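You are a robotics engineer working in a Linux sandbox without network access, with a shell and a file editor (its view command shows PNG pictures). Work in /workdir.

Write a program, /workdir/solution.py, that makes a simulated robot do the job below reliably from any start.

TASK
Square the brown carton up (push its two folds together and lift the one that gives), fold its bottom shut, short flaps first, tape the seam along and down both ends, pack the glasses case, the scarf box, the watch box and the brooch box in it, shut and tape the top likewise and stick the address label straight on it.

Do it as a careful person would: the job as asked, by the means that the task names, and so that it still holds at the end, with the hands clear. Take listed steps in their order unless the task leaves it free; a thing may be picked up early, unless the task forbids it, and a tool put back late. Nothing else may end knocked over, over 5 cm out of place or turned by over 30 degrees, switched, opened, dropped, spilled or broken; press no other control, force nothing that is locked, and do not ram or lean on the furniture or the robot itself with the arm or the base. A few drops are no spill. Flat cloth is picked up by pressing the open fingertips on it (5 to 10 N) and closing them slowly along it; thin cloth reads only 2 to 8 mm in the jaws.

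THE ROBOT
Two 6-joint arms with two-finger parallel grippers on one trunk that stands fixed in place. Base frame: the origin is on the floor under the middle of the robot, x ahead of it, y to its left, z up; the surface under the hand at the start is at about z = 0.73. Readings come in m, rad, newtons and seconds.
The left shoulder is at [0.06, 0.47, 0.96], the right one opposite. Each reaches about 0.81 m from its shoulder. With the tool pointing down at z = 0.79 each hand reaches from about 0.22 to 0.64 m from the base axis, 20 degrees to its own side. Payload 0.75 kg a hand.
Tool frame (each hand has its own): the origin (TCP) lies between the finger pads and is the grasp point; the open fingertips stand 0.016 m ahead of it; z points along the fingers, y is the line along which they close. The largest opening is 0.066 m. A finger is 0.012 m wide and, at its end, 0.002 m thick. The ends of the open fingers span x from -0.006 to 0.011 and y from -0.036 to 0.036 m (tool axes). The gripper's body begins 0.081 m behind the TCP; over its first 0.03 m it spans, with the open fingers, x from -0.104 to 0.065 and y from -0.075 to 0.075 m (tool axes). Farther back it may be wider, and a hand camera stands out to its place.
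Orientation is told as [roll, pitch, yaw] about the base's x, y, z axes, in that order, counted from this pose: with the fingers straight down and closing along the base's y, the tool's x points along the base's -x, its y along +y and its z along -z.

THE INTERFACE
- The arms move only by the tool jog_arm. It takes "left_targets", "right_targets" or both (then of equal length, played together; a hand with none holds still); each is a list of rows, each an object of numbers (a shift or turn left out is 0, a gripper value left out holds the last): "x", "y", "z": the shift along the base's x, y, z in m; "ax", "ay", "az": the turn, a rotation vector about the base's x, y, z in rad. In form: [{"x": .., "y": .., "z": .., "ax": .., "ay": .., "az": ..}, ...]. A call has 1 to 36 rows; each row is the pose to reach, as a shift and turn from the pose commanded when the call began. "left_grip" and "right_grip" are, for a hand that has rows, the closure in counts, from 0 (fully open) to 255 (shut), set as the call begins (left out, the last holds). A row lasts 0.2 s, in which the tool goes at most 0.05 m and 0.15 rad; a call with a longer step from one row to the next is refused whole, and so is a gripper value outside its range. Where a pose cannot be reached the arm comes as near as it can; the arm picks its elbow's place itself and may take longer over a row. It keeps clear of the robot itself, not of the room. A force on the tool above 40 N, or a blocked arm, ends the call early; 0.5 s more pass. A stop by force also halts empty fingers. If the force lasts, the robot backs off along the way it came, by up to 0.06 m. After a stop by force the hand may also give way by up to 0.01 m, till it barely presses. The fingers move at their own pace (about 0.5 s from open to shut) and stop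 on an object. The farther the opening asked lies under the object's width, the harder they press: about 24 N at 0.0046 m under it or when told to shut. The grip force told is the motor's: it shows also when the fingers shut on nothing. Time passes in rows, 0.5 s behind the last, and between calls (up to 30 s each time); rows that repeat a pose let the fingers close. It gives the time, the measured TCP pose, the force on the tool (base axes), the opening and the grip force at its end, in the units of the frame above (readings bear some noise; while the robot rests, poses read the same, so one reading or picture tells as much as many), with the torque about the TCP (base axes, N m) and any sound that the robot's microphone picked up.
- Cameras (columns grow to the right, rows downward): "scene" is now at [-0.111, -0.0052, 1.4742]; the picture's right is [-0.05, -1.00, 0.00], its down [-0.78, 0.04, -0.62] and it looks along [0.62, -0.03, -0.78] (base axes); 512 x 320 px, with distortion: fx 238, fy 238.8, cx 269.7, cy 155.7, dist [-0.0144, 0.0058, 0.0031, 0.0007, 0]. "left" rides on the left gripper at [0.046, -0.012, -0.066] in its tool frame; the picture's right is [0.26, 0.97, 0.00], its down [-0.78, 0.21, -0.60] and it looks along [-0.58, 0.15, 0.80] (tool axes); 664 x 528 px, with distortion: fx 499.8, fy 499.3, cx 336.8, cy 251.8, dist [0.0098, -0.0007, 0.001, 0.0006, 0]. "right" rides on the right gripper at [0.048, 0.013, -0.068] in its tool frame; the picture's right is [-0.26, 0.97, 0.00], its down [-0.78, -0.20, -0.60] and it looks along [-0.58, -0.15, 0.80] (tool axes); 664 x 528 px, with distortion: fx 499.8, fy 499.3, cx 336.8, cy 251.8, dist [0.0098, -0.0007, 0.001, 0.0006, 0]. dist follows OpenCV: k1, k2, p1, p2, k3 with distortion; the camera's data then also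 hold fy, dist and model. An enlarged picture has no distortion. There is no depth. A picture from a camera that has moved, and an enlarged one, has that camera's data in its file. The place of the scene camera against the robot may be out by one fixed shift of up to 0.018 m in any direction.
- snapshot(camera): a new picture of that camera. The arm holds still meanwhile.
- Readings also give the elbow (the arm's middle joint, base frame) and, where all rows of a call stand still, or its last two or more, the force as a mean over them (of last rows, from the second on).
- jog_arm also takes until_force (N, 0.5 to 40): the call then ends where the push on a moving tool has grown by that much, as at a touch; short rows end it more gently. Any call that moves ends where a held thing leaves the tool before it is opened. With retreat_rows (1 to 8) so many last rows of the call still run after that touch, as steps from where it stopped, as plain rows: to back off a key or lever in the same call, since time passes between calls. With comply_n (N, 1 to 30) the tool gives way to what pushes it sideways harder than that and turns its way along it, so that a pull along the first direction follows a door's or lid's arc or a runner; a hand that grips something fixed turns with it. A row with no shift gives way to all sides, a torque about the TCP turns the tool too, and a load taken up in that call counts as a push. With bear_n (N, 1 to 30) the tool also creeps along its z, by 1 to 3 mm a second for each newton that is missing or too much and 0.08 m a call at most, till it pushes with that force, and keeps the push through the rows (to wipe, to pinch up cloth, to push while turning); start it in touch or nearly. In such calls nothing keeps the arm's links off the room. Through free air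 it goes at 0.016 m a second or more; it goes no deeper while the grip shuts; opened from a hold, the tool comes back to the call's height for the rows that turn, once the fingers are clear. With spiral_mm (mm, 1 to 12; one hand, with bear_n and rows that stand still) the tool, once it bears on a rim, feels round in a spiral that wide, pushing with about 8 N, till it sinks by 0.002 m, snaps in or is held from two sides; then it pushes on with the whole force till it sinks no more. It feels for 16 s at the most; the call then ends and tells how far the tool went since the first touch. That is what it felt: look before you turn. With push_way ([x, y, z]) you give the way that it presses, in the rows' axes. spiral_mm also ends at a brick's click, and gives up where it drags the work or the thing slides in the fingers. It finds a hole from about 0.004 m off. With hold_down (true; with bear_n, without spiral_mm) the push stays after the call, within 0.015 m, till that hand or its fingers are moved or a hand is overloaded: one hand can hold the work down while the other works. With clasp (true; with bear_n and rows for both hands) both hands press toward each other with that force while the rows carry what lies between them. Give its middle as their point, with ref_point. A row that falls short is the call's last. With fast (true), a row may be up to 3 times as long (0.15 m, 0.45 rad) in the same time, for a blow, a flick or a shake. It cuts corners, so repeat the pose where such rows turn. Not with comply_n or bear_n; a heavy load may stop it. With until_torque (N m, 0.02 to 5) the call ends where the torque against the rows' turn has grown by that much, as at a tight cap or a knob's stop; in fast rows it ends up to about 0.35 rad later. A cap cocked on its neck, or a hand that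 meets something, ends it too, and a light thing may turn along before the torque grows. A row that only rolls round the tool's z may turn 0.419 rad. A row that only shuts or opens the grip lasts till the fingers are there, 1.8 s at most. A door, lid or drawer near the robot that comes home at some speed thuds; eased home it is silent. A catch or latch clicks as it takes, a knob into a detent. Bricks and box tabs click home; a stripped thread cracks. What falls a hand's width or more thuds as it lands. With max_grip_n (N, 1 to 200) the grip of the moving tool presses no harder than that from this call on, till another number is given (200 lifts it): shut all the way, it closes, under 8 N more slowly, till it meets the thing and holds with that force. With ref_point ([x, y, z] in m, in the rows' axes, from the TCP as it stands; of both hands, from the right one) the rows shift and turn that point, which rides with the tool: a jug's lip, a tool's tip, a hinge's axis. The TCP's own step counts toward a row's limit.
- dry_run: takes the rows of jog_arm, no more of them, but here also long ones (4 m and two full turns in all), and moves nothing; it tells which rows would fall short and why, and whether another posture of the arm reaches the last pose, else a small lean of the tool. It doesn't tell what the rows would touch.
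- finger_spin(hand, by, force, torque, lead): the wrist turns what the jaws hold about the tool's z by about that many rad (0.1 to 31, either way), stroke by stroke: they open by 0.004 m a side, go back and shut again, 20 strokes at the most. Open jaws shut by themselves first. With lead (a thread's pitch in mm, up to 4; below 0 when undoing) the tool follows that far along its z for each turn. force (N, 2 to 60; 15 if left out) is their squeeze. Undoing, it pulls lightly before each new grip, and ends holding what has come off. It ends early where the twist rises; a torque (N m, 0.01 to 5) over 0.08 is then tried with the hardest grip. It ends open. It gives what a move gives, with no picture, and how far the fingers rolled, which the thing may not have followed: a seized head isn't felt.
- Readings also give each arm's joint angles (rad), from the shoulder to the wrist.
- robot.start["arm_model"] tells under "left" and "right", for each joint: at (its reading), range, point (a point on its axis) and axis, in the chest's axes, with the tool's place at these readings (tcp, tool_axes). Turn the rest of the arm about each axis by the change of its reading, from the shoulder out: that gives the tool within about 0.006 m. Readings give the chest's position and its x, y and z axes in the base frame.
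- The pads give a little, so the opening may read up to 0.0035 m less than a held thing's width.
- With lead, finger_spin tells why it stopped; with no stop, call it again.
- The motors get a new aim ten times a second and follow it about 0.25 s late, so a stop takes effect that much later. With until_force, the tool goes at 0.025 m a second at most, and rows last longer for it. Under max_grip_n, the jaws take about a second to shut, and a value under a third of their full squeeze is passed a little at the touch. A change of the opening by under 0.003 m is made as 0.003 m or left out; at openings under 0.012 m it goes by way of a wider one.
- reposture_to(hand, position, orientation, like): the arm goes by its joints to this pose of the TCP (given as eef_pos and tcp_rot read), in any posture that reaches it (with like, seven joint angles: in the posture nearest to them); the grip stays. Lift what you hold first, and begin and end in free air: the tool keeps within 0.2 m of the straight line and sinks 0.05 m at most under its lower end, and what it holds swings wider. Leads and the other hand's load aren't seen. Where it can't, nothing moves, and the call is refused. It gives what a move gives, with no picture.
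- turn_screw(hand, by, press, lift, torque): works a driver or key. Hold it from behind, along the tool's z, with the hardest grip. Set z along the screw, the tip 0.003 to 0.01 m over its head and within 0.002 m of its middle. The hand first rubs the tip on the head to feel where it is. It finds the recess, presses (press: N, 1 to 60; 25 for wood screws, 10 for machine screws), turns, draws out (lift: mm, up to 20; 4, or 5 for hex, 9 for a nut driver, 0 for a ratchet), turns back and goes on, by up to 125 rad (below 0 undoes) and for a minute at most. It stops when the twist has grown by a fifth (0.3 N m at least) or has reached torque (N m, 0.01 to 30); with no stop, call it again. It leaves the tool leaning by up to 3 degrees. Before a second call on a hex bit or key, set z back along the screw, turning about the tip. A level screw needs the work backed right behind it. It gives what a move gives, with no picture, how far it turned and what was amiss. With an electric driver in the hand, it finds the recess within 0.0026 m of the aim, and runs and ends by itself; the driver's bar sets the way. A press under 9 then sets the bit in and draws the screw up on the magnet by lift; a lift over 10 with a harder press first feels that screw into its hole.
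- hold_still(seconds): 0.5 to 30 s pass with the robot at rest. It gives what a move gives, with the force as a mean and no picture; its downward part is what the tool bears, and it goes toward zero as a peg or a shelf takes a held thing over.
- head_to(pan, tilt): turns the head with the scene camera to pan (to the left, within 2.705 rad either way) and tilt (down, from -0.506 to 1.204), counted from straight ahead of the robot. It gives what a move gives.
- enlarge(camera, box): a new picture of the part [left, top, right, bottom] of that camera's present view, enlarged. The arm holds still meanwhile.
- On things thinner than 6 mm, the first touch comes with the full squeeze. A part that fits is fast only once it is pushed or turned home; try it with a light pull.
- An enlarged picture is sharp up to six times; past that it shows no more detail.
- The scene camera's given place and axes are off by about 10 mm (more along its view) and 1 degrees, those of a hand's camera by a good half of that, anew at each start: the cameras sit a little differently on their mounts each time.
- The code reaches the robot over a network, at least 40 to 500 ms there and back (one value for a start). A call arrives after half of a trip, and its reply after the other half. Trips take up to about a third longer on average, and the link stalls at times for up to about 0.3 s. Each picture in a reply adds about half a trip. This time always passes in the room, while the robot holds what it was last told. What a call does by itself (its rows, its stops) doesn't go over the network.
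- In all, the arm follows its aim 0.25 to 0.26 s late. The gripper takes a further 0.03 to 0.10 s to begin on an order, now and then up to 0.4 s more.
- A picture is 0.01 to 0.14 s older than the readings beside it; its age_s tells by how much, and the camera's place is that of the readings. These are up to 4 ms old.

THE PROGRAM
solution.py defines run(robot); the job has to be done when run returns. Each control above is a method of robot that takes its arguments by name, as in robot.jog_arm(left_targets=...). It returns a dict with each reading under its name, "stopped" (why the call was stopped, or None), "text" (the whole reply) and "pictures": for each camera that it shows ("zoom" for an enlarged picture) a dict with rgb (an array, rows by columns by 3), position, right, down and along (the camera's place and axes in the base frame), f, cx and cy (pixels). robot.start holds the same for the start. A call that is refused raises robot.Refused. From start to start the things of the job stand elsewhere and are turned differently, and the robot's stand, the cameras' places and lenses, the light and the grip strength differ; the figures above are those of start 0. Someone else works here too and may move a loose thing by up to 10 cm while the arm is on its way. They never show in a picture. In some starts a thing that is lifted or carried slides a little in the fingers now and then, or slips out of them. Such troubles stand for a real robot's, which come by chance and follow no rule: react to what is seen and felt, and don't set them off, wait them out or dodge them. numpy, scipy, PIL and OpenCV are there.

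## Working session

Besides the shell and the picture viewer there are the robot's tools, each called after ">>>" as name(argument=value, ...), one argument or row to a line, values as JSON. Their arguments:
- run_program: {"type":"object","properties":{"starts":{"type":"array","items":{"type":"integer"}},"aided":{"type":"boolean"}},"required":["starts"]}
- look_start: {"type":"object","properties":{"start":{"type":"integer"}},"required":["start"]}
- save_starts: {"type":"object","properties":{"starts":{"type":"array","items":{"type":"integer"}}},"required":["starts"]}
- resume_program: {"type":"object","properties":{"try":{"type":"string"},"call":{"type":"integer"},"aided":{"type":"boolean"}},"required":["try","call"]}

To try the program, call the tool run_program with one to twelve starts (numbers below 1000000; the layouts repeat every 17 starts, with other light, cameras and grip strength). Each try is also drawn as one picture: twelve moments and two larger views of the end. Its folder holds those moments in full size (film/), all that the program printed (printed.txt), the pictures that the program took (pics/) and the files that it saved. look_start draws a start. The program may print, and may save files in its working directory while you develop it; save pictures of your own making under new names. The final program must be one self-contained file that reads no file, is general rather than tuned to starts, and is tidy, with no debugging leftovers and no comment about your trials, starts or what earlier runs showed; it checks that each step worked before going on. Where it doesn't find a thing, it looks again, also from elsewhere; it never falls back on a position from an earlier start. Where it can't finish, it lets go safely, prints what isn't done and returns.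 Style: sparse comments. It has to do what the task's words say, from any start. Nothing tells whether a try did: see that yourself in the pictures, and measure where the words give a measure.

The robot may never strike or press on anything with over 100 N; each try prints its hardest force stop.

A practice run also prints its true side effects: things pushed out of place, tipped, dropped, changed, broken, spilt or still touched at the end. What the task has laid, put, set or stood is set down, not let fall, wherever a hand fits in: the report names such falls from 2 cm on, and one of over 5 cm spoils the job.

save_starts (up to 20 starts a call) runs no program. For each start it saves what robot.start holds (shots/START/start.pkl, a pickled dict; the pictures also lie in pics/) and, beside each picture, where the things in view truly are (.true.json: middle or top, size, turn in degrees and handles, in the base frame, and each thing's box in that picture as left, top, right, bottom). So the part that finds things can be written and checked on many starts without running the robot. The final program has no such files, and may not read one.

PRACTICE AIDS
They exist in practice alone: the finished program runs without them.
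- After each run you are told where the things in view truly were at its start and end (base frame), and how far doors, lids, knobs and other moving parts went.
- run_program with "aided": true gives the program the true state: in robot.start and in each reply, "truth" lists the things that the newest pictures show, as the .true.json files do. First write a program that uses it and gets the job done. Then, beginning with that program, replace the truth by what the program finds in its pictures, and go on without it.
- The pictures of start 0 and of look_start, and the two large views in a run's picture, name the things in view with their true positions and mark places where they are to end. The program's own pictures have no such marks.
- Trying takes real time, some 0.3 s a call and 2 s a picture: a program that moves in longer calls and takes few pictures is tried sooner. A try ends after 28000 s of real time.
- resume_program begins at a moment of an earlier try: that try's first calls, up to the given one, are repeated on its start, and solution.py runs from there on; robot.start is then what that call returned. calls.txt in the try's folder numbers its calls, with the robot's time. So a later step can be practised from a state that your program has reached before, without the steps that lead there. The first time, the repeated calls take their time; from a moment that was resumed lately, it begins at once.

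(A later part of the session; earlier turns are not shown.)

```bash
cd /workdir && cat src/60_tape.py src/70_pack.py
```

```text
# Taping

GUN_GRIP = vec(-0.191, 0.037, -0.009)
GUN_DROOP = rad(45)
GUN_BALLS = vec((0, 0, 0, 0.03), (-0.05, 0.02, 0, 0.03), (-0.106, 0.061, 0, 0.06), (-0.2, 0.037, 0, 0.022), (-0.28, 0.037, 0, 0.022))
GUN_STRIP = np.vstack([GUN_ROLLER, prism([(-0.105, 0.009, 0)], Z * 0.024, -Z * 0.024)])
# The handle rocks in the jaws: the nose is up by so many degrees under a load from below, without one and under one from above.
LOADED, FREE, STUBBED = 3.5, 1, -3.5
STEEP, SHALLOW = 75, 28
END, TOP = LONG / 2 + BOARD + ROLLER, BOARD + ROLLER


def hold_gun(rig, origin, axes):
    rig.gun = origin, axes
    rig.load["right"] = [np.c_[origin + GUN_BALLS[:, :3] @ axes.T, GUN_BALLS[:, 3]]]
    rig.weight["right"] = 3.0, origin + axes @ vec(-0.12, 0.05, 0)


def slipped(hold, roll=0.0, droop=0.0, aside=0.0, rock=0.0):
    """The gun's origin and axes in the hand after it has turned about the grip and slid."""
    origin, axes = hold
    turned = axes @ turn(vec(roll, droop, rad(rock)))
    return origin + axes @ (GUN_GRIP + Z * aside) - turned @ GUN_GRIP, turned


def roller_point(rig, rock):
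    p, R = rig.pose("right")
    return p + R @ slipped(rig.gun, rock=rock)[0]


def gun_picture(rig, rock):
    """A layer that shows how the gun sits in the hand."""
    def shape(x):
        origin, axes = slipped(hold, *x, rock)
        return [p + (origin + part @ axes.T) @ R.T for part in (GUN_ROLL, GUN_HANDLE, GUN_STRIP)]

    if rig.width("right") < 0.012:
        raise Failed("the tape gun has left the hand")
    (p, R), hold = rig.pose("right"), rig.gun
    view = rig.zoom(p + R @ (hold[0] + hold[1] @ vec(-0.11, 0.04, 0)), 3.6)
    return view, evidence(rig, view, ["red", "tape"]), shape


def fit_hold(rig, layers, spread):
    for reach in (1, 3):
        x = fit(layers, np.zeros(3), vec(spread) * reach, 22, stay=60)
        match, seen = edge_match(*layers[-1][:2], layers[-1][2](x)[:1])
        print(f"   hold {np.degrees(x[:2]).round(1)} {x[2] * 1000:.1f} match {match:.2f} {seen:.2f}")
        if match > 0.7 and seen > 0.15:
            hold_gun(rig, *slipped(rig.gun, *x))
            return True
    return False


def gun_way(gun):
    """The hand on the gun's handle, from lying flat to raised about the nose, and lifted off."""
    point, nose = gun.origin + rz(gun.yaw) @ GUN_GRIP, gun.origin + rz(gun.yaw) @ vec(0.005, 0, -0.029)
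    points = [nose + turn(heading(gun.yaw + np.pi / 2) * rad(a)) @ (point - nose) for a in (0, 7, 15, 25, 35, 45)]
    return roomiest("right", [[(p, rz(gun.yaw + rad(skew) + np.pi) @ DOWN) for p in points + [points[-1] + Z * 0.04]]
                              for skew in (0, -4, 4, -8, 8)], 0.12)


def fetch_gun(rig):
    """In a light grip the gun's nose stays down as the handle is raised, until the handle rests against the gripper's body."""
    def hover(gun):
        p, R = gun_way(gun)[0]
        rig.go("right", (p + Z * 0.09, R), grip=0.055)

    def find(gun):
        return keep(rig, rig.search("tape gun", lambda view: spot_gun(rig, view, gun) or spot_gun(rig, view), gun.middle, 3.2, ["right"]))

    for _ in range(3):
        way = gun_way(approach(rig.things["tape gun"], hover, find))
        p, R = way[0]
        rig.line("right", (p + Z * 0.035, R), speed=0.02)
        rig.settle("right")
        rig.line("right", way[0], speed=0.01)
        if abs(rig.grip("right", 0, rest=6, max_grip_n=12) - 0.021) < 0.006:
            rig.weight["right"] = 1.5, np.zeros(3)
            rig.line("right", *way[1:-1], (way[-2][0] + Z * 0.008, R), speed=0.012)
            if rig.grip("right", 0, rest=6, max_grip_n=200) > 0.012:
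                axes = (ry(-GUN_DROOP) @ DOWN @ rz(np.pi)).T
                hold_gun(rig, axes @ -GUN_GRIP, axes)
                rig.line("right", way[-1], speed=0.02)
                return
        rig.withdraw("right")
    raise Failed("the tape gun cannot be taken")


def put_gun_back(rig, gun):
    """Sets the sunken nose down first and lays the handle down round it."""
    way = gun_way(gun)[::-1]
    rig.go("right", way[0], pace=0.6)
    rig.line("right", way[1], speed=0.01)
    rig.weight["right"] = 0.0, np.zeros(3)
    rig.line("right", *way[2:], speed=0.01, rest=1, max_grip_n=12)
    rig.grip("right", 0.05, max_grip_n=200)
    rig.load["right"], rig.gun = (), None
    rig.shift("right", Z * 0.08, speed=0.02)


def beside_seam(box, along, up=0.0, force=0 * Z):
    """The open left hand with both fingertips on the left flap, out of the gun's way."""
    way = unit(box.along * 0.3 - box.across)
    point = box.at(along, 0.062, BOARD + 0.004 + up)
    return pressing("left", tip_at(point, facing(slanted(way, 45), way)), force, point)


class Taping:
    """Rolls tape up the far end, along the seam and down the near end. The left hand holds the flaps until the tape does."""

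    def __init__(self, rig, box):
        self.rig, self.box, self.aside, self.force = rig, box, 0.0, 1.0
        self.give, self.lead, self.astride, self.far_done = 0.0, 0.0, True, False

    def pose(self, along, up, pitch, rock=FREE, ahead=0.0, press=0.0):
        """The roller on the seam's line and the gun's nose down by pitch. It leans so that its load holds it against the gripper."""
        box = self.box
        push = (box.along * ahead - Z * press) * self.force
        axis = unit(0.012 * push - box.across)
        gun = facing(axis, box.along * np.cos(rad(pitch)) - Z * np.sin(rad(pitch)))
        origin, axes = slipped(self.rig.gun, rock=rock)
        point, R = box.at(along, self.aside, up), gun @ axes.T
        return pressing("right", (point - R @ origin, R), push, point)

    def roll(self, *steps, speed=0.006, **options):
        """Tells whether tape was heard to unroll."""
        before = self.rig.rips
        self.rig.line("right", *[self.pose(*s) for s in steps], speed=speed, swing=0.06, **options)
        return self.rig.rips > before

    def where(self, rock):
        return (roller_point(self.rig, rock) - self.box.at(0, 0)) @ rz(self.box.yaw)

    def on_top(self, along, press=5.0, above=0.0, ahead=0.0):
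        return along + self.lead, TOP + self.give + above, STEEP, LOADED, ahead, press

    def look(self, rock):
        self.box = find_box(self.rig, self.box)
        fit_hold(self.rig, [gun_picture(self.rig, rock)], (0.002, 0.025, 0.0003))
        gshow(self.rig, self.box)

    def arrive(self):
        for along in (0.12, 0.1, 0.13):
            layers = []
            for pitch in (SHALLOW, STEEP):
                self.rig.go("right", self.pose(along, 0.09, pitch), pace=0.6)
                layers.append(gun_picture(self.rig, FREE))
            if fit_hold(self.rig, layers, (0.07, 0.06, 0.007)):
                self.box = find_box(self.rig, self.box)
                return
        raise Failed("the tape gun is not seen in the hand")

    def far_end(self):
        aside = self.aside
        self.roll((END + 0.014, 0.04, STEEP), speed=0.012)
        for shift in (0, 0.006, -0.006):
            self.aside = aside + shift
            self.roll((END + 0.014, -0.033, STEEP), speed=0.012)
            self.rig.settle("right")
            heard = self.roll((END - 0.006, -0.033, STEEP), (END - 0.006, -0.033, STEEP, LOADED, -3), speed=0.005, rest=1)
            gshow(self.rig, self.box, "on")
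            self.far_done |= self.roll((END - 0.006, -0.01, STEEP, LOADED, -3), speed=0.005, rest=1) or heard
            gshow(self.rig, self.box, "up")
            if self.far_done or shift < 0:
                break
            self.roll((END, -0.01, STEEP), (END + 0.014, -0.01, STEEP))
        self.aside, self.lead = aside, np.clip(self.where(LOADED)[0] - END, -0.02, 0.005)
        print("   lead", self.lead)
        self.roll(self.on_top(END - 0.002, 0, -0.009, -3), self.on_top(END - 0.012, 1, 0, -2), self.on_top(0.108, 3, 0, -1.5),
                  self.on_top(0.095), speed=0.005)

    def bear(self, along):
        """Finds how high the roller seems to be when it bears on the top."""
        for _ in range(3):
            self.roll(self.on_top(along), rest=1)
            miss = self.where(LOADED)[2] - TOP - self.give
            self.give = np.clip(self.give + miss, -0.012, 0.012)
            print(f"   give {self.give * 1000:.1f}")
            if abs(miss) < 0.0015:
                return

    def make_way(self):
        rig, box = self.rig, self.box
        rig.line("left", on_seam(box, HOLD), on_seam(box, HOLD - 0.01, 0.02, 0.03), on_seam(box, HOLD - 0.03, 0.1, 0.05), speed=0.02)
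        rig.go("left", beside_seam(box, 0.02, 0.04))
        rig.settle("left")
        rig.line("left", beside_seam(box, 0.02), beside_seam(box, 0.02, force=-Z * 9), speed=0.01)
        self.astride = False

    def seam(self):
        """Tells whether it got to the end. The roller is eased and set right wherever it has run off the line."""
        stops, rips = (0.095, 0.04, -0.02, -0.075, -0.13), self.rig.rips
        for here, there in zip(stops, stops[1:]):
            self.bear(here)
            self.look(LOADED)
            if abs(self.where(LOADED)[1] - self.aside) > 0.004:
                self.roll(self.on_top(here, 0), self.on_top(here, 0, 0.003), rest=1)
                self.rig.settle("right")
                self.roll(self.on_top(here, 0), self.on_top(here))
            if self.astride and there < 0:
                if self.rig.rips == rips:
                    self.roll(self.on_top(here, 0), self.on_top(here, 0, 0.08))
                    return False
                self.make_way()
            self.roll(self.on_top(there))
        return True

    def near_end(self):
        """The roller runs off the edge, is pushed against the wall and rolled down it. Then the blade cuts."""
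        gshow(self.rig, self.box, "edge")
        self.roll((-END - 0.008 + self.lead, 0.008, STEEP, LOADED))
        self.rig.settle("right")
        self.look(LOADED)
        self.roll((-END - 0.012, 0, SHALLOW), speed=0.012)
        aside = self.aside
        for shift in (0, 0.006, -0.006):
            self.aside = aside + shift
            self.roll((-END - 0.012, -0.016, SHALLOW))
            self.rig.settle("right")
            gshow(self.rig, self.box, "before")
            heard = self.roll((-END, -0.016, SHALLOW), (-END, -0.012, SHALLOW, STUBBED, 3), speed=0.005, rest=1)
            gshow(self.rig, self.box, "on")
            if self.roll((-END, -0.04, SHALLOW, STUBBED, 3, 0.5), speed=0.005) or heard or shift < 0:
                break
            self.roll((-END, -0.04, SHALLOW, STUBBED), (-END - 0.012, -0.04, SHALLOW))
        gshow(self.rig, self.box, "down")
        self.aside = aside
        self.roll((-END, -0.04, 52, STUBBED, 3, 0.5))
        self.roll((-END - 0.04, -0.03, 52), (-END - 0.05, 0.06, 52), speed=0.015)

    def strip(self):
        self.arrive()
        self.far_end()
        if self.seam():
            self.near_end()


def bare_spots(rig, box):
    """How many stretches of the seam and of the near end show no tape."""
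    view = rig.zoom(box.at(-0.02, 0), 3.2)
    found = evidence(rig, view, ["tape"], ["carton", "table"])
    steps = np.linspace(-1, 1, 5)
    cells = [[box.at(middle + 0.005 * a, 0.012 * b, BOARD) for a in steps for b in steps] for middle in np.linspace(-0.108, 0.108, 10)]
    cells.append([box.at(-LONG / 2 - BOARD, 0.012 * b, -0.025 + 0.01 * a) for a in steps for b in steps])
    shares = view.sample(vec(cells), found).mean(1)
    print("   cells", shares.round(1))
    return int((shares < 0.2).sum())


def tape_seam(rig, box, home):
    taping = Taping(rig, box)
    for taping.aside, taping.force in ((0, 1), (0, 1.3), (0.005, 1.3), (-0.005, 1.3)):
        taping.strip()
        rig.go("right", gun_way(home)[-1], pace=0.6)
        box = taping.box = find_box(rig, taping.box)
        if not taping.astride and not bare_spots(rig, box) and taping.far_done:
            rig.line("left", beside_seam(box, 0.02), beside_seam(box, 0.02, 0.05))
            return box
    raise Failed("the tape does not cover the seam and both ends")


# Packing

SLOTS = {"glasses case": (-0.035, 0.034), "scarf box": (-0.042, -0.034), "watch box": (0.07, -0.034), "brooch box": (0.078, 0.034)}
ITEM_GRIP = 8
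FLOOR = TABLE + 2 * BOARD


class OldItem:
    def outline(self, grow=0.0):
        u, v = np.meshgrid(np.linspace(-1, 1, 7) * (self.length / 2 + grow), np.linspace(-1, 1, 3) * (self.width / 2 + grow))
        return self.middle + u.reshape(-1, 1) * heading(self.yaw) + v.reshape(-1, 1) * heading(self.yaw + np.pi / 2)

    def grasp(self, turned, tilt, offset=0.0, skew=0.0, roll=0.0):
        """The hand on it, leaning by tilt toward its camera's side. Skew and roll go when the jaws shut."""
        R = rz(self.yaw + turned + skew + np.pi) @ DOWN @ ry(tilt) @ rx(roll)
        pad = self.middle + heading(self.yaw + turned) * offset + Z * (self.height - 0.012)
        return pad - 0.008 * R[:, 2], R

    def holds(self, tilts, loose):
        turns = np.arange(0, 2 * np.pi, np.pi / 2 if self.length == self.width else np.pi)
        misfits = [(0, 0, 0)]
        if loose:
            misfits = [(o, rad(s), rad(r)) for o in ((0, -0.02, 0.02, -0.04, 0.04) if self.length > 0.1 else (0,))
                       for s in (0, -12, 12) for r in (0, -7, 7, -13, 13)]
        return sorted(((t, rad(a), *m) for t in turns for a in tilts for m in misfits),
                      key=lambda h: abs(h[1]) + 15 * abs(h[2]) + 2 * abs(h[3]) + 3 * abs(h[4]))


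def fits(hand, pose, blocks, margin=0.003):
    """Whether the hand can come straight down to this pose."""
    if min(slack(hand, (pose[0] + Z * up, pose[1])) for up in (0, 0.07)) < 0.06:
        return False
    centres, radii = balls(hand, inverse(hand, *pose))
    centres = np.vstack([pose[0] + HAND_POINTS[:, :3] @ pose[1].T, centres[0, len(HAND_BALLS):]])
    return gap_to_blocks(centres, np.r_[HAND_POINTS[:, 3], radii[len(HAND_BALLS):]], blocks) > margin


def packing_hold(item, blocks):
    holds = item.holds((0, 10, 20), False)[::1 if item.length > 0.1 else -1]
    return next((h for h in holds if fits("right", item.grasp(*h), blocks)), None)


def relay(item, blocks, later, edge):
    """A hand, its hold and a free place for the item, from where the right hand can pack it among the later blocks."""
    places = [Item(item.name, (x, y), a) for x in np.arange(edge + 0.035, 0.47, 0.02) for y in np.arange(-0.02, 0.17, 0.02)
              for a in np.arange(0, np.pi, np.pi / 8)]
    places.sort(key=lambda p: norm((p.middle - vec(edge + 0.06, 0.06, TABLE)) * (1, 0.7, 0)))
    standing = [b for b in blocks + later if b[5] > TABLE]
    places = [p for p in places if p.outline()[:, 0].min() > edge - 0.02 and gap_to_blocks(p.outline(), 0.014, standing) > 0]
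    good = {}
    for loose in (False, True):
        for hand in HANDS:
            for hold in item.holds((0, 10, -10, 20, -20, 30, -30, -40), loose):
                if not fits(hand, item.grasp(*hold), blocks, 0.003 - 0.004 * loose):
                    continue
                for k, place in enumerate(places):
                    if k not in good:
                        good[k] = packing_hold(place, later) is not None
                    for flip in (0, np.pi) if good[k] else ():
                        if fits(hand, place.grasp(hold[0] + flip, *hold[1:3]), blocks):
                            return hand, hold, Item(item.name, place.middle, place.yaw + flip)
    return None


def corners_in_hand(item, hold):
    p, R = item.grasp(*hold[:3])
    low = item.outline()[[0, 6, 14, 20]]
    return (np.vstack([low, low + Z * item.height]) - p) @ R


def slot_pose(box, item, hold):
    """The hand leans away from the walls: the long things go to the near end and the small ones to the far end."""
    along, across = SLOTS[item.name]
    small = along > 0
    R = turn(box.along * rad(12) * np.sign(across)) @ rz(box.yaw + np.pi * small) @ DOWN @ ry(max(hold[1], rad(21) * small))
    corners = corners_in_hand(item, hold) @ R.T
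    point = box.at(along, across) - corners.mean(0)
    return vec(point[0], point[1], FLOOR + 0.004 - corners[:, 2].min()), R


def take(rig, hand, item, hold):
    p, R = item.grasp(*hold)
    rig.go(hand, (p + Z * 0.07, R), grip=FULL)
    rig.line(hand, (p + Z * 0.03, R), speed=0.02)
    rig.settle(hand, within=0.0015)
    rig.line(hand, (p + Z * 0.01, R), speed=0.01)
    rig.note("touch")
    rig.line(hand, (p, R), speed=0.01)
    rig.grip(hand, 0, rest=8, max_grip_n=ITEM_GRIP)
    rig.note("gripped")
    corners = corners_in_hand(item, hold)
    middles = [corners[[0, 2, 4, 6]].mean(0), corners.mean(0), corners[[1, 3, 5, 7]].mean(0)]
    rig.load[hand] = [np.c_[middles, np.full(3, 0.03)]]
    rig.line(hand, (p + Z * 0.07, R), speed=0.015)
    rig.note("lifted")


def let_go(rig, hand, item):
    rig.grip(hand, min(item.width + 0.009, FULL), rest=3)
    rig.load[hand] = ()


def put_down(rig, hand, place, hold):
    p, R = place.grasp(*hold[:3])
    rig.go(hand, (p + Z * 0.07, R), pace=0.7)
    rig.line(hand, (p + Z * 0.015, R), speed=0.015)
    rig.settle(hand)
    rig.line(hand, (p + Z * 0.001, R), speed=0.008)
    let_go(rig, hand, place)
    rig.line(hand, (p + Z * 0.07, R), speed=0.02)


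def put_in(rig, box, item, hold):
    p, R = slot_pose(box, item, hold)
    middle = box.at(-0.1 * 0 + 0.6 * SLOTS[item.name][0], 0.3 * SLOTS[item.name][1])
    high = vec(p[0], p[1], 0) + middle - box.at(*SLOTS[item.name]) + Z * (box.rim + FLAP + 0.06), R
    rig.go("right", high, pace=0.7)
    rig.settle("right")
    rig.line("right", (high[0] - Z * 0.09, R), (p + Z * 0.05, R), speed=0.015)
    rig.settle("right")
    rig.line("right", (p, R), speed=0.008, rest=1)
    rig.note("in")
    let_go(rig, "right", item)
    rig.note("released")
    rig.line("right", (p + Z * 0.04, R), (high[0] - Z * 0.09, R), high, speed=0.02)


def pack(rig, box, fixed, edge):
    left = set(SIZES)
    while left:
        items = find_items(rig, left)
        rig.blocks.update(box.splayed())

        def blocks(name):
            return list(ROOM.values()) + fixed + list(box.splayed().values()) + [i.block() for n, i in items.items() if n != name]

        order = sorted(items.values(), key=lambda i: norm(i.middle - vec(edge + 0.04, 0.05, TABLE)))
        item = next((i for i in order if packing_hold(i, blocks(i.name))), None)
        if item:
            hold = packing_hold(item, blocks(item.name))
            print("pack", item.name, np.degrees(hold))
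            rig.park("left")
            take(rig, "right", item, hold)
            box = find_box(rig, box)
            put_in(rig, box, item, hold)
            left.discard(item.name)
            rig.park("right")
            continue
        item, plan = next(((i, plan) for i in order if (plan := relay(i, blocks(i.name), blocks(i.name), edge))), (None, None))
        if not plan:
            raise Failed("no way to take the " + " or the ".join(left))
        hand, hold, place = plan
        print("relay", item.name, hand, np.degrees(hold), place.middle, np.degrees(place.yaw))
        take(rig, hand, item, hold)
        put_down(rig, hand, place, hold)
        rig.park(hand)
    return box
```

```bash
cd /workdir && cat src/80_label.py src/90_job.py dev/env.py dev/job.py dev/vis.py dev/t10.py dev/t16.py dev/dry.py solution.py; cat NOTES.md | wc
```

```text
# Labelling

LABEL = 0.114, 0.076
LABEL_HEIGHT = 0.805
LABEL_ASIDE = 0.04


def label_pinch(middle, yaw, skew, back=0.0, up=0.0, pitch=28):
    """The left hand with its jaws over and under the near end of a level label, whose cross axis stays level in them."""
    R = rz(yaw) @ ry(rad(pitch)) @ rz(skew) @ facing(X, Y)
    p, R = tip_at(middle - heading(yaw) * (LABEL[0] / 2 - 0.013 + back) + Z * up, R)
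    return p - R[:, 0] * 0.0025, R


def stick_label(rig, box, middle, yaw):
    target = box.at(0, LABEL_ASIDE, BOARD)
    skew = max(rad(np.arange(-25, 6, 5)), key=lambda s: min(slack("left", label_pinch(*at, s, back, up)) for at in ((middle, yaw), (target, box.yaw))
                                                            for back, up in ((0, 0), (0.05, 0), (0, 0.1))))
    print("skew", np.degrees(skew))

    def take(*a, **k):
        return label_pinch(middle, yaw, skew, *a, **k)

    def lay(*a, **k):
        return label_pinch(target, box.yaw, skew, *a, **k)

    def press(along, up, force=0.0):
        point = target + box.along * along + Z * up
        return pressing("right", tip_at(point, facing(-Z, -box.along)), -Z * force, point)

    rig.go("left", take(0.05, 0.005), grip=0.03)
    rig.line("left", take(0.025, -0.002), speed=0.02)
    rig.settle("left", within=0.001)
    rig.line("left", take(0, -0.002), speed=0.01, rest=1)
    rig.grip("left", 0, rest=5, max_grip_n=200)
    lshow(rig, "shut")
    rig.line("left", take(0, 0.03), take(0.01, 0.1), speed=0.01)
    lshow(rig, "up")
    rig.go("left", lay(-0.028, 0.1), pace=0.6)
    rig.peer("right", target + Z * 0.03, [target - box.across * 0.2 + box.along * 0.04 + Z * 0.08])
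    rig.line("left", lay(-0.028, 0.075), speed=0.01)
    rig.settle("left", within=0.001)
    for step in ((-0.026, 0.062), (-0.016, 0.045), (-0.005, 0.025), (0, 0.008)):
        rig.line("left", lay(*step), speed=0.005, rest=1)
        rig.look("right")
        lshow(rig, str(step))
    mark(rig, "label laid")
    rig.go("right", press(0.04, 0.04), grip=0.045)
    rig.settle("right")
    rig.line("right", press(0.04, 0), press(0.04, 0, 6), speed=0.008, rest=3)
    lshow(rig, "pressed")
    rig.line("left", lay(0, 0.012), grip=0.008, rest=3)
    lshow(rig, "opened")
    rig.line("left", lay(0.03, 0.012), speed=0.005, rest=1)
    lshow(rig, "out")
    rig.line("left", lay(0.05, 0.06), speed=0.02)
    rig.park("left")
    for along in (0.02, 0, -0.02, -0.04):
        rig.line("right", press(along + 0.02, 0.008), press(along, 0.008), press(along, 0), press(along, 0, 6), speed=0.01, rest=2)
        lshow(rig, "press", "right")
    rig.line("right", press(-0.04, 0), press(-0.04, 0.06), speed=0.02)
    rig.park("right")
    rig.zoom(target, 5)


# The job

HIGH_RIM, LOW_RIM = TABLE + FLAP + WALL + 0.001, TABLE + WALL + 0.002


def free_place(rig, x, y, yaw, rim, flaps=(0, 0, 0, 0), play=0.04):
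    """The carton as near this place as the things round it allow."""
    edge = vec([(a, b, 0) for a in np.linspace(-1, 1, 9) for b in np.linspace(-1, 1, 7)]) * (LONG / 2 + BOARD, SHORT / 2 + BOARD, 0)
    foot, others = edge @ rz(rad(yaw)).T + vec(x, y, TABLE), rig.others("table", *CARTON)
    moves = [vec(a, b, 0) for a, b in itertools.product(np.linspace(-play, play, 9), repeat=2)]
    move = max(moves, key=lambda m: min(gap_to_blocks(foot + m, 0, others), 0.014) - 0.15 * norm(m)
               + min(foot[:, 0].min() + m[0] - rig.edge + 0.03, 0))
    return Box(vec(x, y, 0) + move, rad(yaw), rim, flaps)


def stand(rig):
    review_items(rig)
    stand_on_top(rig, rig.things["carton"], free_place(rig, 0.41, -0.18, 90, HIGH_RIM).middle)


def bottom_shorts(rig):
    box = fold_short_flaps(rig, rig.things["carton"], False)
    rig.park("left")
    slide(rig, box, free_place(rig, 0.4, -0.17, 158, HIGH_RIM, play=0.015), (0, 1))


def longs(rig):
    fold_long_flaps(rig, rig.things["carton"], False)


def gun(rig):
    rig.home = rig.things["tape gun"]
    fetch_gun(rig)


def tape(rig):
    tape_seam(rig, rig.things["carton"], rig.home)
    put_gun_back(rig, rig.home)
    rig.park(*HANDS)
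    rig.note("taped", 3)


def turn_up(rig):
    review_items(rig)
    turn_over(rig, rig.things["carton"].near_yaw(0), free_place(rig, 0.42, -0.21, -5, LOW_RIM))


def splay(rig):
    splay_long_flaps(rig, rig.things["carton"])


STEPS = [take_stock, square_up, stand, bottom_shorts, longs, gun, tape, turn_up, splay]
"""dev harness: loads src/*.py into this namespace and adds state saving and truth"""
import glob,os,pickle,time,sys
for _f in sorted(glob.glob('/workdir/src/*.py')): exec(compile(open(_f).read(),_f,'exec'))
np.set_printoptions(precision=3,suppress=True,linewidth=170)
deg=np.degrees
class Spy:
    def __init__(s,robot):
        s._r=robot; s.start=robot.start; s.Refused=robot.Refused; s.n=0; s.truth={}; s.fresh={}; s.last=robot.start; s.log=[]; s._take(robot.start)
    def _take(s,r):
        if 'left_eef_pos' in r: s.last=r
        for t in r.get('truth') or []: s.truth[t['name']]=t
        if r.get('truth') and r.get('pictures'): s.fresh={t['name']:t for t in r['truth']}
    def __getattr__(s,k):
        f=getattr(s._r,k)
        def g(**kw):
            s.n+=1
            try: r=f(**kw)
            except s.Refused as e: print(f'   [{s.n}] REFUSED {k}',str(e)[:200]); raise
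            s._take(r)
            extra=[l for l in r['text'].split('\n') if l and not l.startswith(('time','left_','right_','chest','head','left joints','right joints','stops so far','hardest'))]
            if extra and k not in('snapshot','enlarge','head_to'): print(f'   [{s.n}]>>',' | '.join(extra).replace('the force on the tool changed by as much as was asked; the commanded pose now lies on the row\'s line, as far along as the tool got','touch')[:200])
            if r.get('stopped') and 'left_force' in r: print('     F',r['left_force'],r['right_force'],'qL',r['left_joint angles'],'qR',r['right_joint angles'])
            return r
        return g
def _key(r): return vec(r['time'],*r['left_eef_pos'],*r['right_eef_pos'])
def mark(rig,name):
    spy=rig.robot; rig.now=spy.hold_still(seconds=0.5)
    d={k:v for k,v in rig.__dict__.items() if k!='robot'}
    pickle.dump((d,spy.n,spy.truth),open('/workdir/state/%s.pkl'%'_'.join(map(str,_key(rig.now))),'wb')); print(f'MARK {name} call {spy.n} t={rig.now["time"]}')
def begin(robot,cls=None):
    spy=Spy(robot); cls=cls or Rig
    if robot.start['time']==0: return cls(spy)
    me=_key(robot.start); c=[]
    for f in glob.glob('/workdir/state/*.pkl'):
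        d=abs(vec([float(x) for x in os.path.basename(f)[:-4].split('_')])-me)
        if d[1:].max()<0.006 and d[0]<30: c.append((round(d[1:].max()*1000+d[0],1),-os.path.getmtime(f),f))
    d,spy.n,t=pickle.load(open(min(c)[2],'rb')); spy.truth={**t,**spy.truth}; print('resumed, mismatch',min(c)[0])
    rig=cls.__new__(cls); rig.__dict__.update(d); rig.robot=spy; rig.now=robot.start
    rig.rips=getattr(rig,'rips',0)
    if 'drift' not in d:
        rig.drift={h:np.zeros(6) for h in HANDS}; rig.trim={h:np.zeros(6) for h in HANDS}; rig.weight={h:(0.,np.zeros(3)) for h in HANDS}
    return rig
def say(rig,tag='',hs=HANDS):
    for h in hs:
        p,R=rig.pose(h)
        print(f"[{rig.robot.n}] {tag} {h[0]} p={p} e={((p-rig.aim[h][0])*1000).round()} er={deg(rotvec(R@rig.aim[h][1].T)).round()} F={vec(rig.now[h+'_force']).round()} w={rig.width(h)}".replace(". "," ").replace(".]","]").replace("  "," "))
def cframe(rig):
    """carton centre and axes (to left wall, to back wall, to top) from the newest truth"""
    T={k.replace('brown carton','').strip():v for k,v in rig.robot.fresh.items() if k.startswith('brown carton')}
    M={'':(0,-.0867,0),'back wall':(0,.0867,0),'left wall':(.1218,0,0),'right wall':(-.1218,0,0)}
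    a=[];w=[]
    for k,v in M.items():
        if k in T: a.append(v); w.append(T[k]['centre'])
    for s,m in (('front',(0,-.0867,.051)),('back',(0,.0867,.051)),('left',(.1218,0,.047)),('right',(-.1218,0,.047))):
        for e,g in (('top',1),('bottom',-1)):
            k=f'{s} {e} flap'
            if k in T: a.append((m[0],m[1],m[2]*g)); w.append(T[k]['pivot'])
    if len(a)<3: return np.zeros(3),np.eye(3)
    a=vec(a);w=vec(w); R=Rotation.align_vectors(w-w.mean(0),a-a.mean(0))[0].as_matrix()
    return w.mean(0)-R@a.mean(0),R
def cshow(rig,tag=''):
    c,R=cframe(rig); o=[]; F=rig.robot.fresh
    for n in ('left wall','left bottom','right bottom','front bottom','back bottom','left top','right top','front top','back top'):
        t=F.get('brown carton '+n+('' if 'wall' in n else ' flap'))
        if n=='left wall' and not t: t=F.get('brown carton right wall')
        o.append('%.0f'%t['now'] if t else '?')
    print(f'{tag}:',f'c={c} long={R[:,0].round(2)} up={R[:,2].round(2)}' if o[0]=='?' or abs(float(o[0])-90)<15 else '',f'wall {o[0]} B',*o[1:5],'T',*o[5:]); return c,R
def _note(rig,tag,times=2.2):
    rig.zoom(vec(0.42,-0.17,0.87),times); cshow(rig,tag)
    if getattr(rig,'verbose',1): say(rig,'')
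Rig.note=_note
def now(rig,n):
    t=rig.robot.fresh.get('brown carton '+n) or rig.robot.truth.get('brown carton '+n); return t['now']
def gshow(rig,box,tag=''):
    rig.zoom(box.at(0,0,0.03),2.0)
    g=rig.robot.fresh.get('red tape gun')
    o,G=rig.gun; p,R=rig.pose('right'); B=np.c_[box.along,box.across,Z]; t=''
    if g:
        d=unit(vec(g['centre'])-g['handles'][0]); dl=(R@G).T@d
        A=Rotation.align_vectors([d,(R@G)[:,2]],[unit(vec(.0934,.017,0)),Z],[np.inf,1])[0].as_matrix()
        ro=vec(g['handles'][0])+A@vec(.234,-.032,0); c,C=cframe(rig)
        al=C[:,0]*np.sign(C[:,0]@box.along); up=C[:,2]*np.sign(C[2,2]); T=np.c_[al,np.cross(up,al),up]
        t=f"TRUE {((T.T@(ro-c)-Z*.0505)*1000).round()} twist {deg(np.arctan2(dl[1],dl[0])-np.arctan2(0.017,0.0934)):.1f} droop {-deg(dl[2]):.1f} tilt {g['tilt']} hand {deg(np.arccos(A[2,2])):.0f}"
    print(f"   {tag} n {(B.T@(p+R@o-box.at(0,0))*1000).round()} {t}".replace(". "," ").replace(".]","]"))
def true_feeder(rig):
    l=rig.robot.truth['address label']; a=rad(l['yaw']); f=vec(l['centre'])+heading(a+np.pi/2)*0.026
    return [block(f,a,.06,.059,.805),block(l['centre'],a,.038,.057,.806)]
def ishow(rig):
    for n in SIZES:
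        t=rig.robot.fresh.get(n)
        if t: print('   ',n[:5],t['centre'],t['yaw'],t['tilt'],end=';')
    print()
def lshow(rig,tag,cam='left'):
    p,R=rig.pose(cam); rig.zoom(p+R[:,2]*0.05,5); l=rig.robot.fresh.get('address label')
    print(tag,'tip',p+R[:,2]*.016,'w',rig.width('left'),l and (l['centre'],l['yaw'],l['tilt'],l['foot_top_z']))

_search=Rig.search
def _s(rig,what,spot,point,times,free=()):
    n=[0]
    def sp(v):
        n[0]+=1; r=spot(v)
        if not r: print(f'   [{rig.robot.n}] miss {what} #{n[0]}',getattr(env_last,'v',''))
        return r
    r=_search(rig,what,sp,point,times,free)
    if what=='carton' and getattr(rig,'showfit',1) and not rig.gun: print(f'   fit {r.middle[:2]} {deg(r.yaw):.0f}',r.flaps.round() if hasattr(r,'flaps') else round(deg(r.angle)),env_last.v)
    return r
Rig.search=_s
class env_last: v=''
_likeness=likeness
def likeness(*a):
    r=_likeness(*a); env_last.v=vec(r).round(3); return r
_edge_match=edge_match
def edge_match(*a):
    r=_edge_match(*a); env_last.v=vec(r).round(3); env_last.all.append(env_last.v[0]); return r
env_last.all=[]
from env import *
import env,traceback
VERBOSE=0
def run(robot,upto=99):
    rig=begin(robot); rig.verbose=VERBOSE; rig.showfit=1
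    for i,step in enumerate(env.STEPS[:upto]):
        if i<getattr(rig,'stage',0): continue
        t=time.process_time()
        try: step(rig)
        except Failed as e:
            print('FAILED in',step.__name__,e,[f'{f.name}:{f.lineno}' for f in traceback.extract_tb(e.__traceback__)[1:]]); rig.note('failed'); return
        rig.stage=i+1; mark(rig,f'{step.__name__} cpu {time.process_time()-t:.0f}')
import sys; sys.path.insert(0,'/workdir/dev')
from env import *
import env
def data(k): return pickle.load(open(f'/workdir/data/{k}.pkl','rb'))
def sheet(ims,cols,w,path='/workdir/v/a.png'):
    ims=[cv2.resize(i,(w,int(i.shape[0]*w/i.shape[1])),interpolation=cv2.INTER_AREA) for i in ims]
    ims=[i if i.ndim==3 else np.dstack([i]*3) for i in ims]
    h=max(i.shape[0] for i in ims); out=np.zeros((h*-(-len(ims)//cols),w*cols,3),np.uint8)
    for n,i in enumerate(ims): out[n//cols*h:n//cols*h+i.shape[0],n%cols*w:n%cols*w+w]=i
    cv2.imwrite(path,out[...,::-1])
import json
def saved(run,mark=0):
    """rig as saved at the n-th mark of a run (following resumes is up to the caller)"""
    d=sorted(glob.glob(f'/workdir/runs/{run}*'))[0]; L=[l for l in open(d+'/printed.txt') if l.startswith('MARK')][mark]; t=float(L.split('t=')[1])
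    k=int(d.split('start')[1])
    f=sorted(glob.glob(f'/workdir/state/{t}_*.pkl'),key=os.path.getmtime)[-1]
    r=Rig.__new__(Rig); r.__dict__.update(pickle.load(open(f,'rb'))[0]); return r
def pic(rig,run,name):
    d=sorted(glob.glob(f'/workdir/runs/{run}*'))[0]; j=json.load(open(f'{d}/pics/{name}.json')); j['rgb']=cv2.imread(f'{d}/pics/{name}.png')[...,::-1]
    if 'position' not in j: print(j.keys())
    c=name.split('_')[1]; return rig.corrected('scene' if c=='zoom' else c,j)
def overlay(view,found,parts):
    im=view.rgb.copy(); cv2.drawContours(im,cv2.findContours(outline(view,parts),cv2.RETR_LIST,cv2.CHAIN_APPROX_NONE)[0],-1,(0,255,0),1)
    e=np.dstack([np.uint8(127+127*found)]*3); cv2.drawContours(e,cv2.findContours(outline(view,parts),cv2.RETR_LIST,cv2.CHAIN_APPROX_NONE)[0],-1,(0,255,0),1); return [im,e]
from dry import *
for k in range(16):
    rig=dry(k,True); s=rig.things['sleeve']; t=time.time(); o=''
    for i in range(3):
        o+=f'{s.middle[:2]} {round(room_to_square(rig,s)*1000)} -> '
        s=better_place(rig,s)
        if not s: break
    print(k,o,f'{time.time()-t:.1f}s')
from vis import *
ims=[]
for run,c in (('085_start7',(.415,-.205,-3)),('086_start1',(.409,-.208,-4))):
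    r=saved(run,0); n=[os.path.basename(f)[:-4] for f in sorted(glob.glob(f'/workdir/runs/{run}/pics/*zoom.png'))][-1]
    v=pic(r,run,n); t=(tint(cv2.GaussianBlur(v.rgb,(0,0),.7))-r.table_tint['scene']).astype(np.float32); b=Box(c,rad(c[2]),LOW_RIM)
    print(run,r.table_tint['scene'])
    for name,p in (('left flap',b.at(0,.12,.028)),('left flap n',b.at(-.08,.12,.028)),('left flap f',b.at(.08,.12,.028)),('right flap',b.at(0,-.12,.028)),('far flap',b.at(.12,0,.04)),('near wall',b.at(-.123,.05,-.04)),
                   ('table l',b.at(.1,.21,-.103)),('table l2',b.at(-.14,.2,-.103)),('table shade',b.at(-.11,.105,-.103)),('table r',b.at(-.12,-.22,-.103)),('table shade r',b.at(.15,-.2,-.103))):
        u,w=v.pixel(p).astype(int); q=t[w-6:w+7,u-6:u+7].reshape(-1,3); print(f'  {name:14s}',q.mean(0),q.std(0))
    for k,(a,lo,hi) in enumerate(((t[...,0],-.05,.15),(-t[...,1],-.05,.2),(t[...,0]+.45*t[...,1],-.04,.08))):
        ims.append(np.uint8(np.clip((a-lo)/(hi-lo),0,1)*255))
sheet(ims,3,560)
"""offline kinematic stand-in for the robot: checks reach, routes and clearance"""
import sys; sys.path.insert(0,'/workdir/dev')
from vis import *
import env
class Fake:
    class Refused(Exception): pass
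    def __init__(s,k=1):
        s.start=pickle.load(open(f'/workdir/shots/{k}/start.pkl','rb')); s.r=dict(s.start); s.t=0; s.n=0; s.reset(); s.fresh=s.truth={}
        s.cmd={h:(vec(s.r[h+'_eef_pos']),Rotation.from_euler('xyz',s.r[h+'_tcp_rot']).as_matrix()@DOWN) for h in HANDS}
        for h in HANDS: s.put(h,s.cmd[h])
    def reset(s): s.low={h:9 for h in HANDS}; s.gap=9; s.room=(9,'')
    def put(s,h,pose):
        s.cmd[h]=pose; q=inverse(h,*pose); s.r[h+'_eef_pos']=pose[0]; s.r[h+'_tcp_rot']=Rotation.from_matrix(pose[1]@DOWN).as_euler('xyz'); s.r[h+'_joint angles']=np.insert(q,2,0)
    def reply(s): s.n+=1; return dict(s.r,stopped=None,text='',time=s.t)
    def jog_arm(s,**o):
        base=dict(s.cmd); n=max(len(o.get(h+'_targets',[])) for h in HANDS)
        for i in range(n):
            for h in HANDS:
                if h+'_targets' in o:
                    r=o[h+'_targets'][i]; s.put(h,(base[h][0]+vec(r['x'],r['y'],r['z']),turn(vec(r['ax'],r['ay'],r['az']))@base[h][1])); s.low[h]=min(s.low[h],slack(h,s.cmd[h]))
            B=[balls(h,inverse(h,*s.cmd[h]),s.rig.load[h]) for h in HANDS]
            s.gap=min(s.gap,gap_between(*B)[0]); N=[k for k in s.rig.blocks if k not in s.skip]
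            for h,b in zip(HANDS,B):
                if gap_to_blocks(*b,[s.rig.blocks[k] for k in N])[0]<s.room[0]: s.room=min((gap_to_blocks(*b,[s.rig.blocks[k]])[0],h[0]+':'+k) for k in N)
        s.t+=0.2*n+0.8; return s.reply()
    def hold_still(s,seconds): s.t+=seconds; return s.reply()
    def reposture_to(s,**o): return s.reply()
    skip=('table',)+CARTON
def layout(k):
    f=f'/workdir/data/lay{k}.pkl'
    if not os.path.exists(f):
        from t6 import mkrig
        d=data(k); r=mkrig(d); Zm=d['zooms']; T=d['truth']
        th={n:spot_item(r,Zm['label' if n[0]=='a' else 'items'],n) or Item(n,T[n]['centre'],rad(T[n]['yaw'])) for n in SIZES}; th['sleeve']=spot_sleeve(r,Zm['carton'],[FLAT]); th['gun']=spot_gun(r,Zm['gun'])
        B={}; [B.update(t.blocks()) for t in th.values()]; fb=B['feeder']
        B.update(spot_clutter(r,Zm['all'],[p for t in th.values() for p in t.parts()]+[slab(fb,fb[2],.125,.125,TABLE,fb[5])]))
        pickle.dump((th,B,r.edge),open(f,'wb'))
    return pickle.load(open(f,'rb'))
def dry(k=1,quiet=False):
    f=Fake(k); rig=Rig(f); f.rig=rig; rig.things,B,rig.edge=layout(k); rig.things['carton']=rig.things['sleeve']; rig.things['tape gun']=rig.things['gun']; rig.log=[]
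    def note(tag,*a,**k):
        rig.log.append((tag,f.low['left'],f.low['right'],f.gap,f.room))
        if not quiet: print(f'  {tag}: slack l {f.low["left"]:.2f} r {f.low["right"]:.2f} gap {f.gap*1000:.0f} room {f.room[0]*1000:.0f} {f.room[1]} t={f.t:.0f}')
        f.reset()
    rig.note=note; rig.settle=lambda *a,**k:None; env.find_box=lambda rig,box,*a,**k:keep(rig,box)
    rig.allowance=lambda h,q:0; rig.park(*HANDS); rig.blocks=dict(ROOM,**B); f.reset()
    return rig
def worst(rig):
    L=rig.log; rig.log=[]
    return ' | '.join(f'{n} {min(L,key=lambda l:l[i])[i]:.2f}@{min(L,key=lambda l:l[i])[0]}' for n,i in (('L',1),('R',2)))+f' | gap {min(l[3] for l in L)*1000:.0f} | room {min(l[4] for l in L)[0]*1000:.0f} {min(l[4] for l in L)[1]}@{min(L,key=lambda l:l[4])[0]}'
import sys
sys.path.insert(0,'/workdir/dev')
def run(robot):
    import step, env
    try: step.run(robot)
    except env.Failed as e: print('FAILED',e)
     54    1793   10561
```

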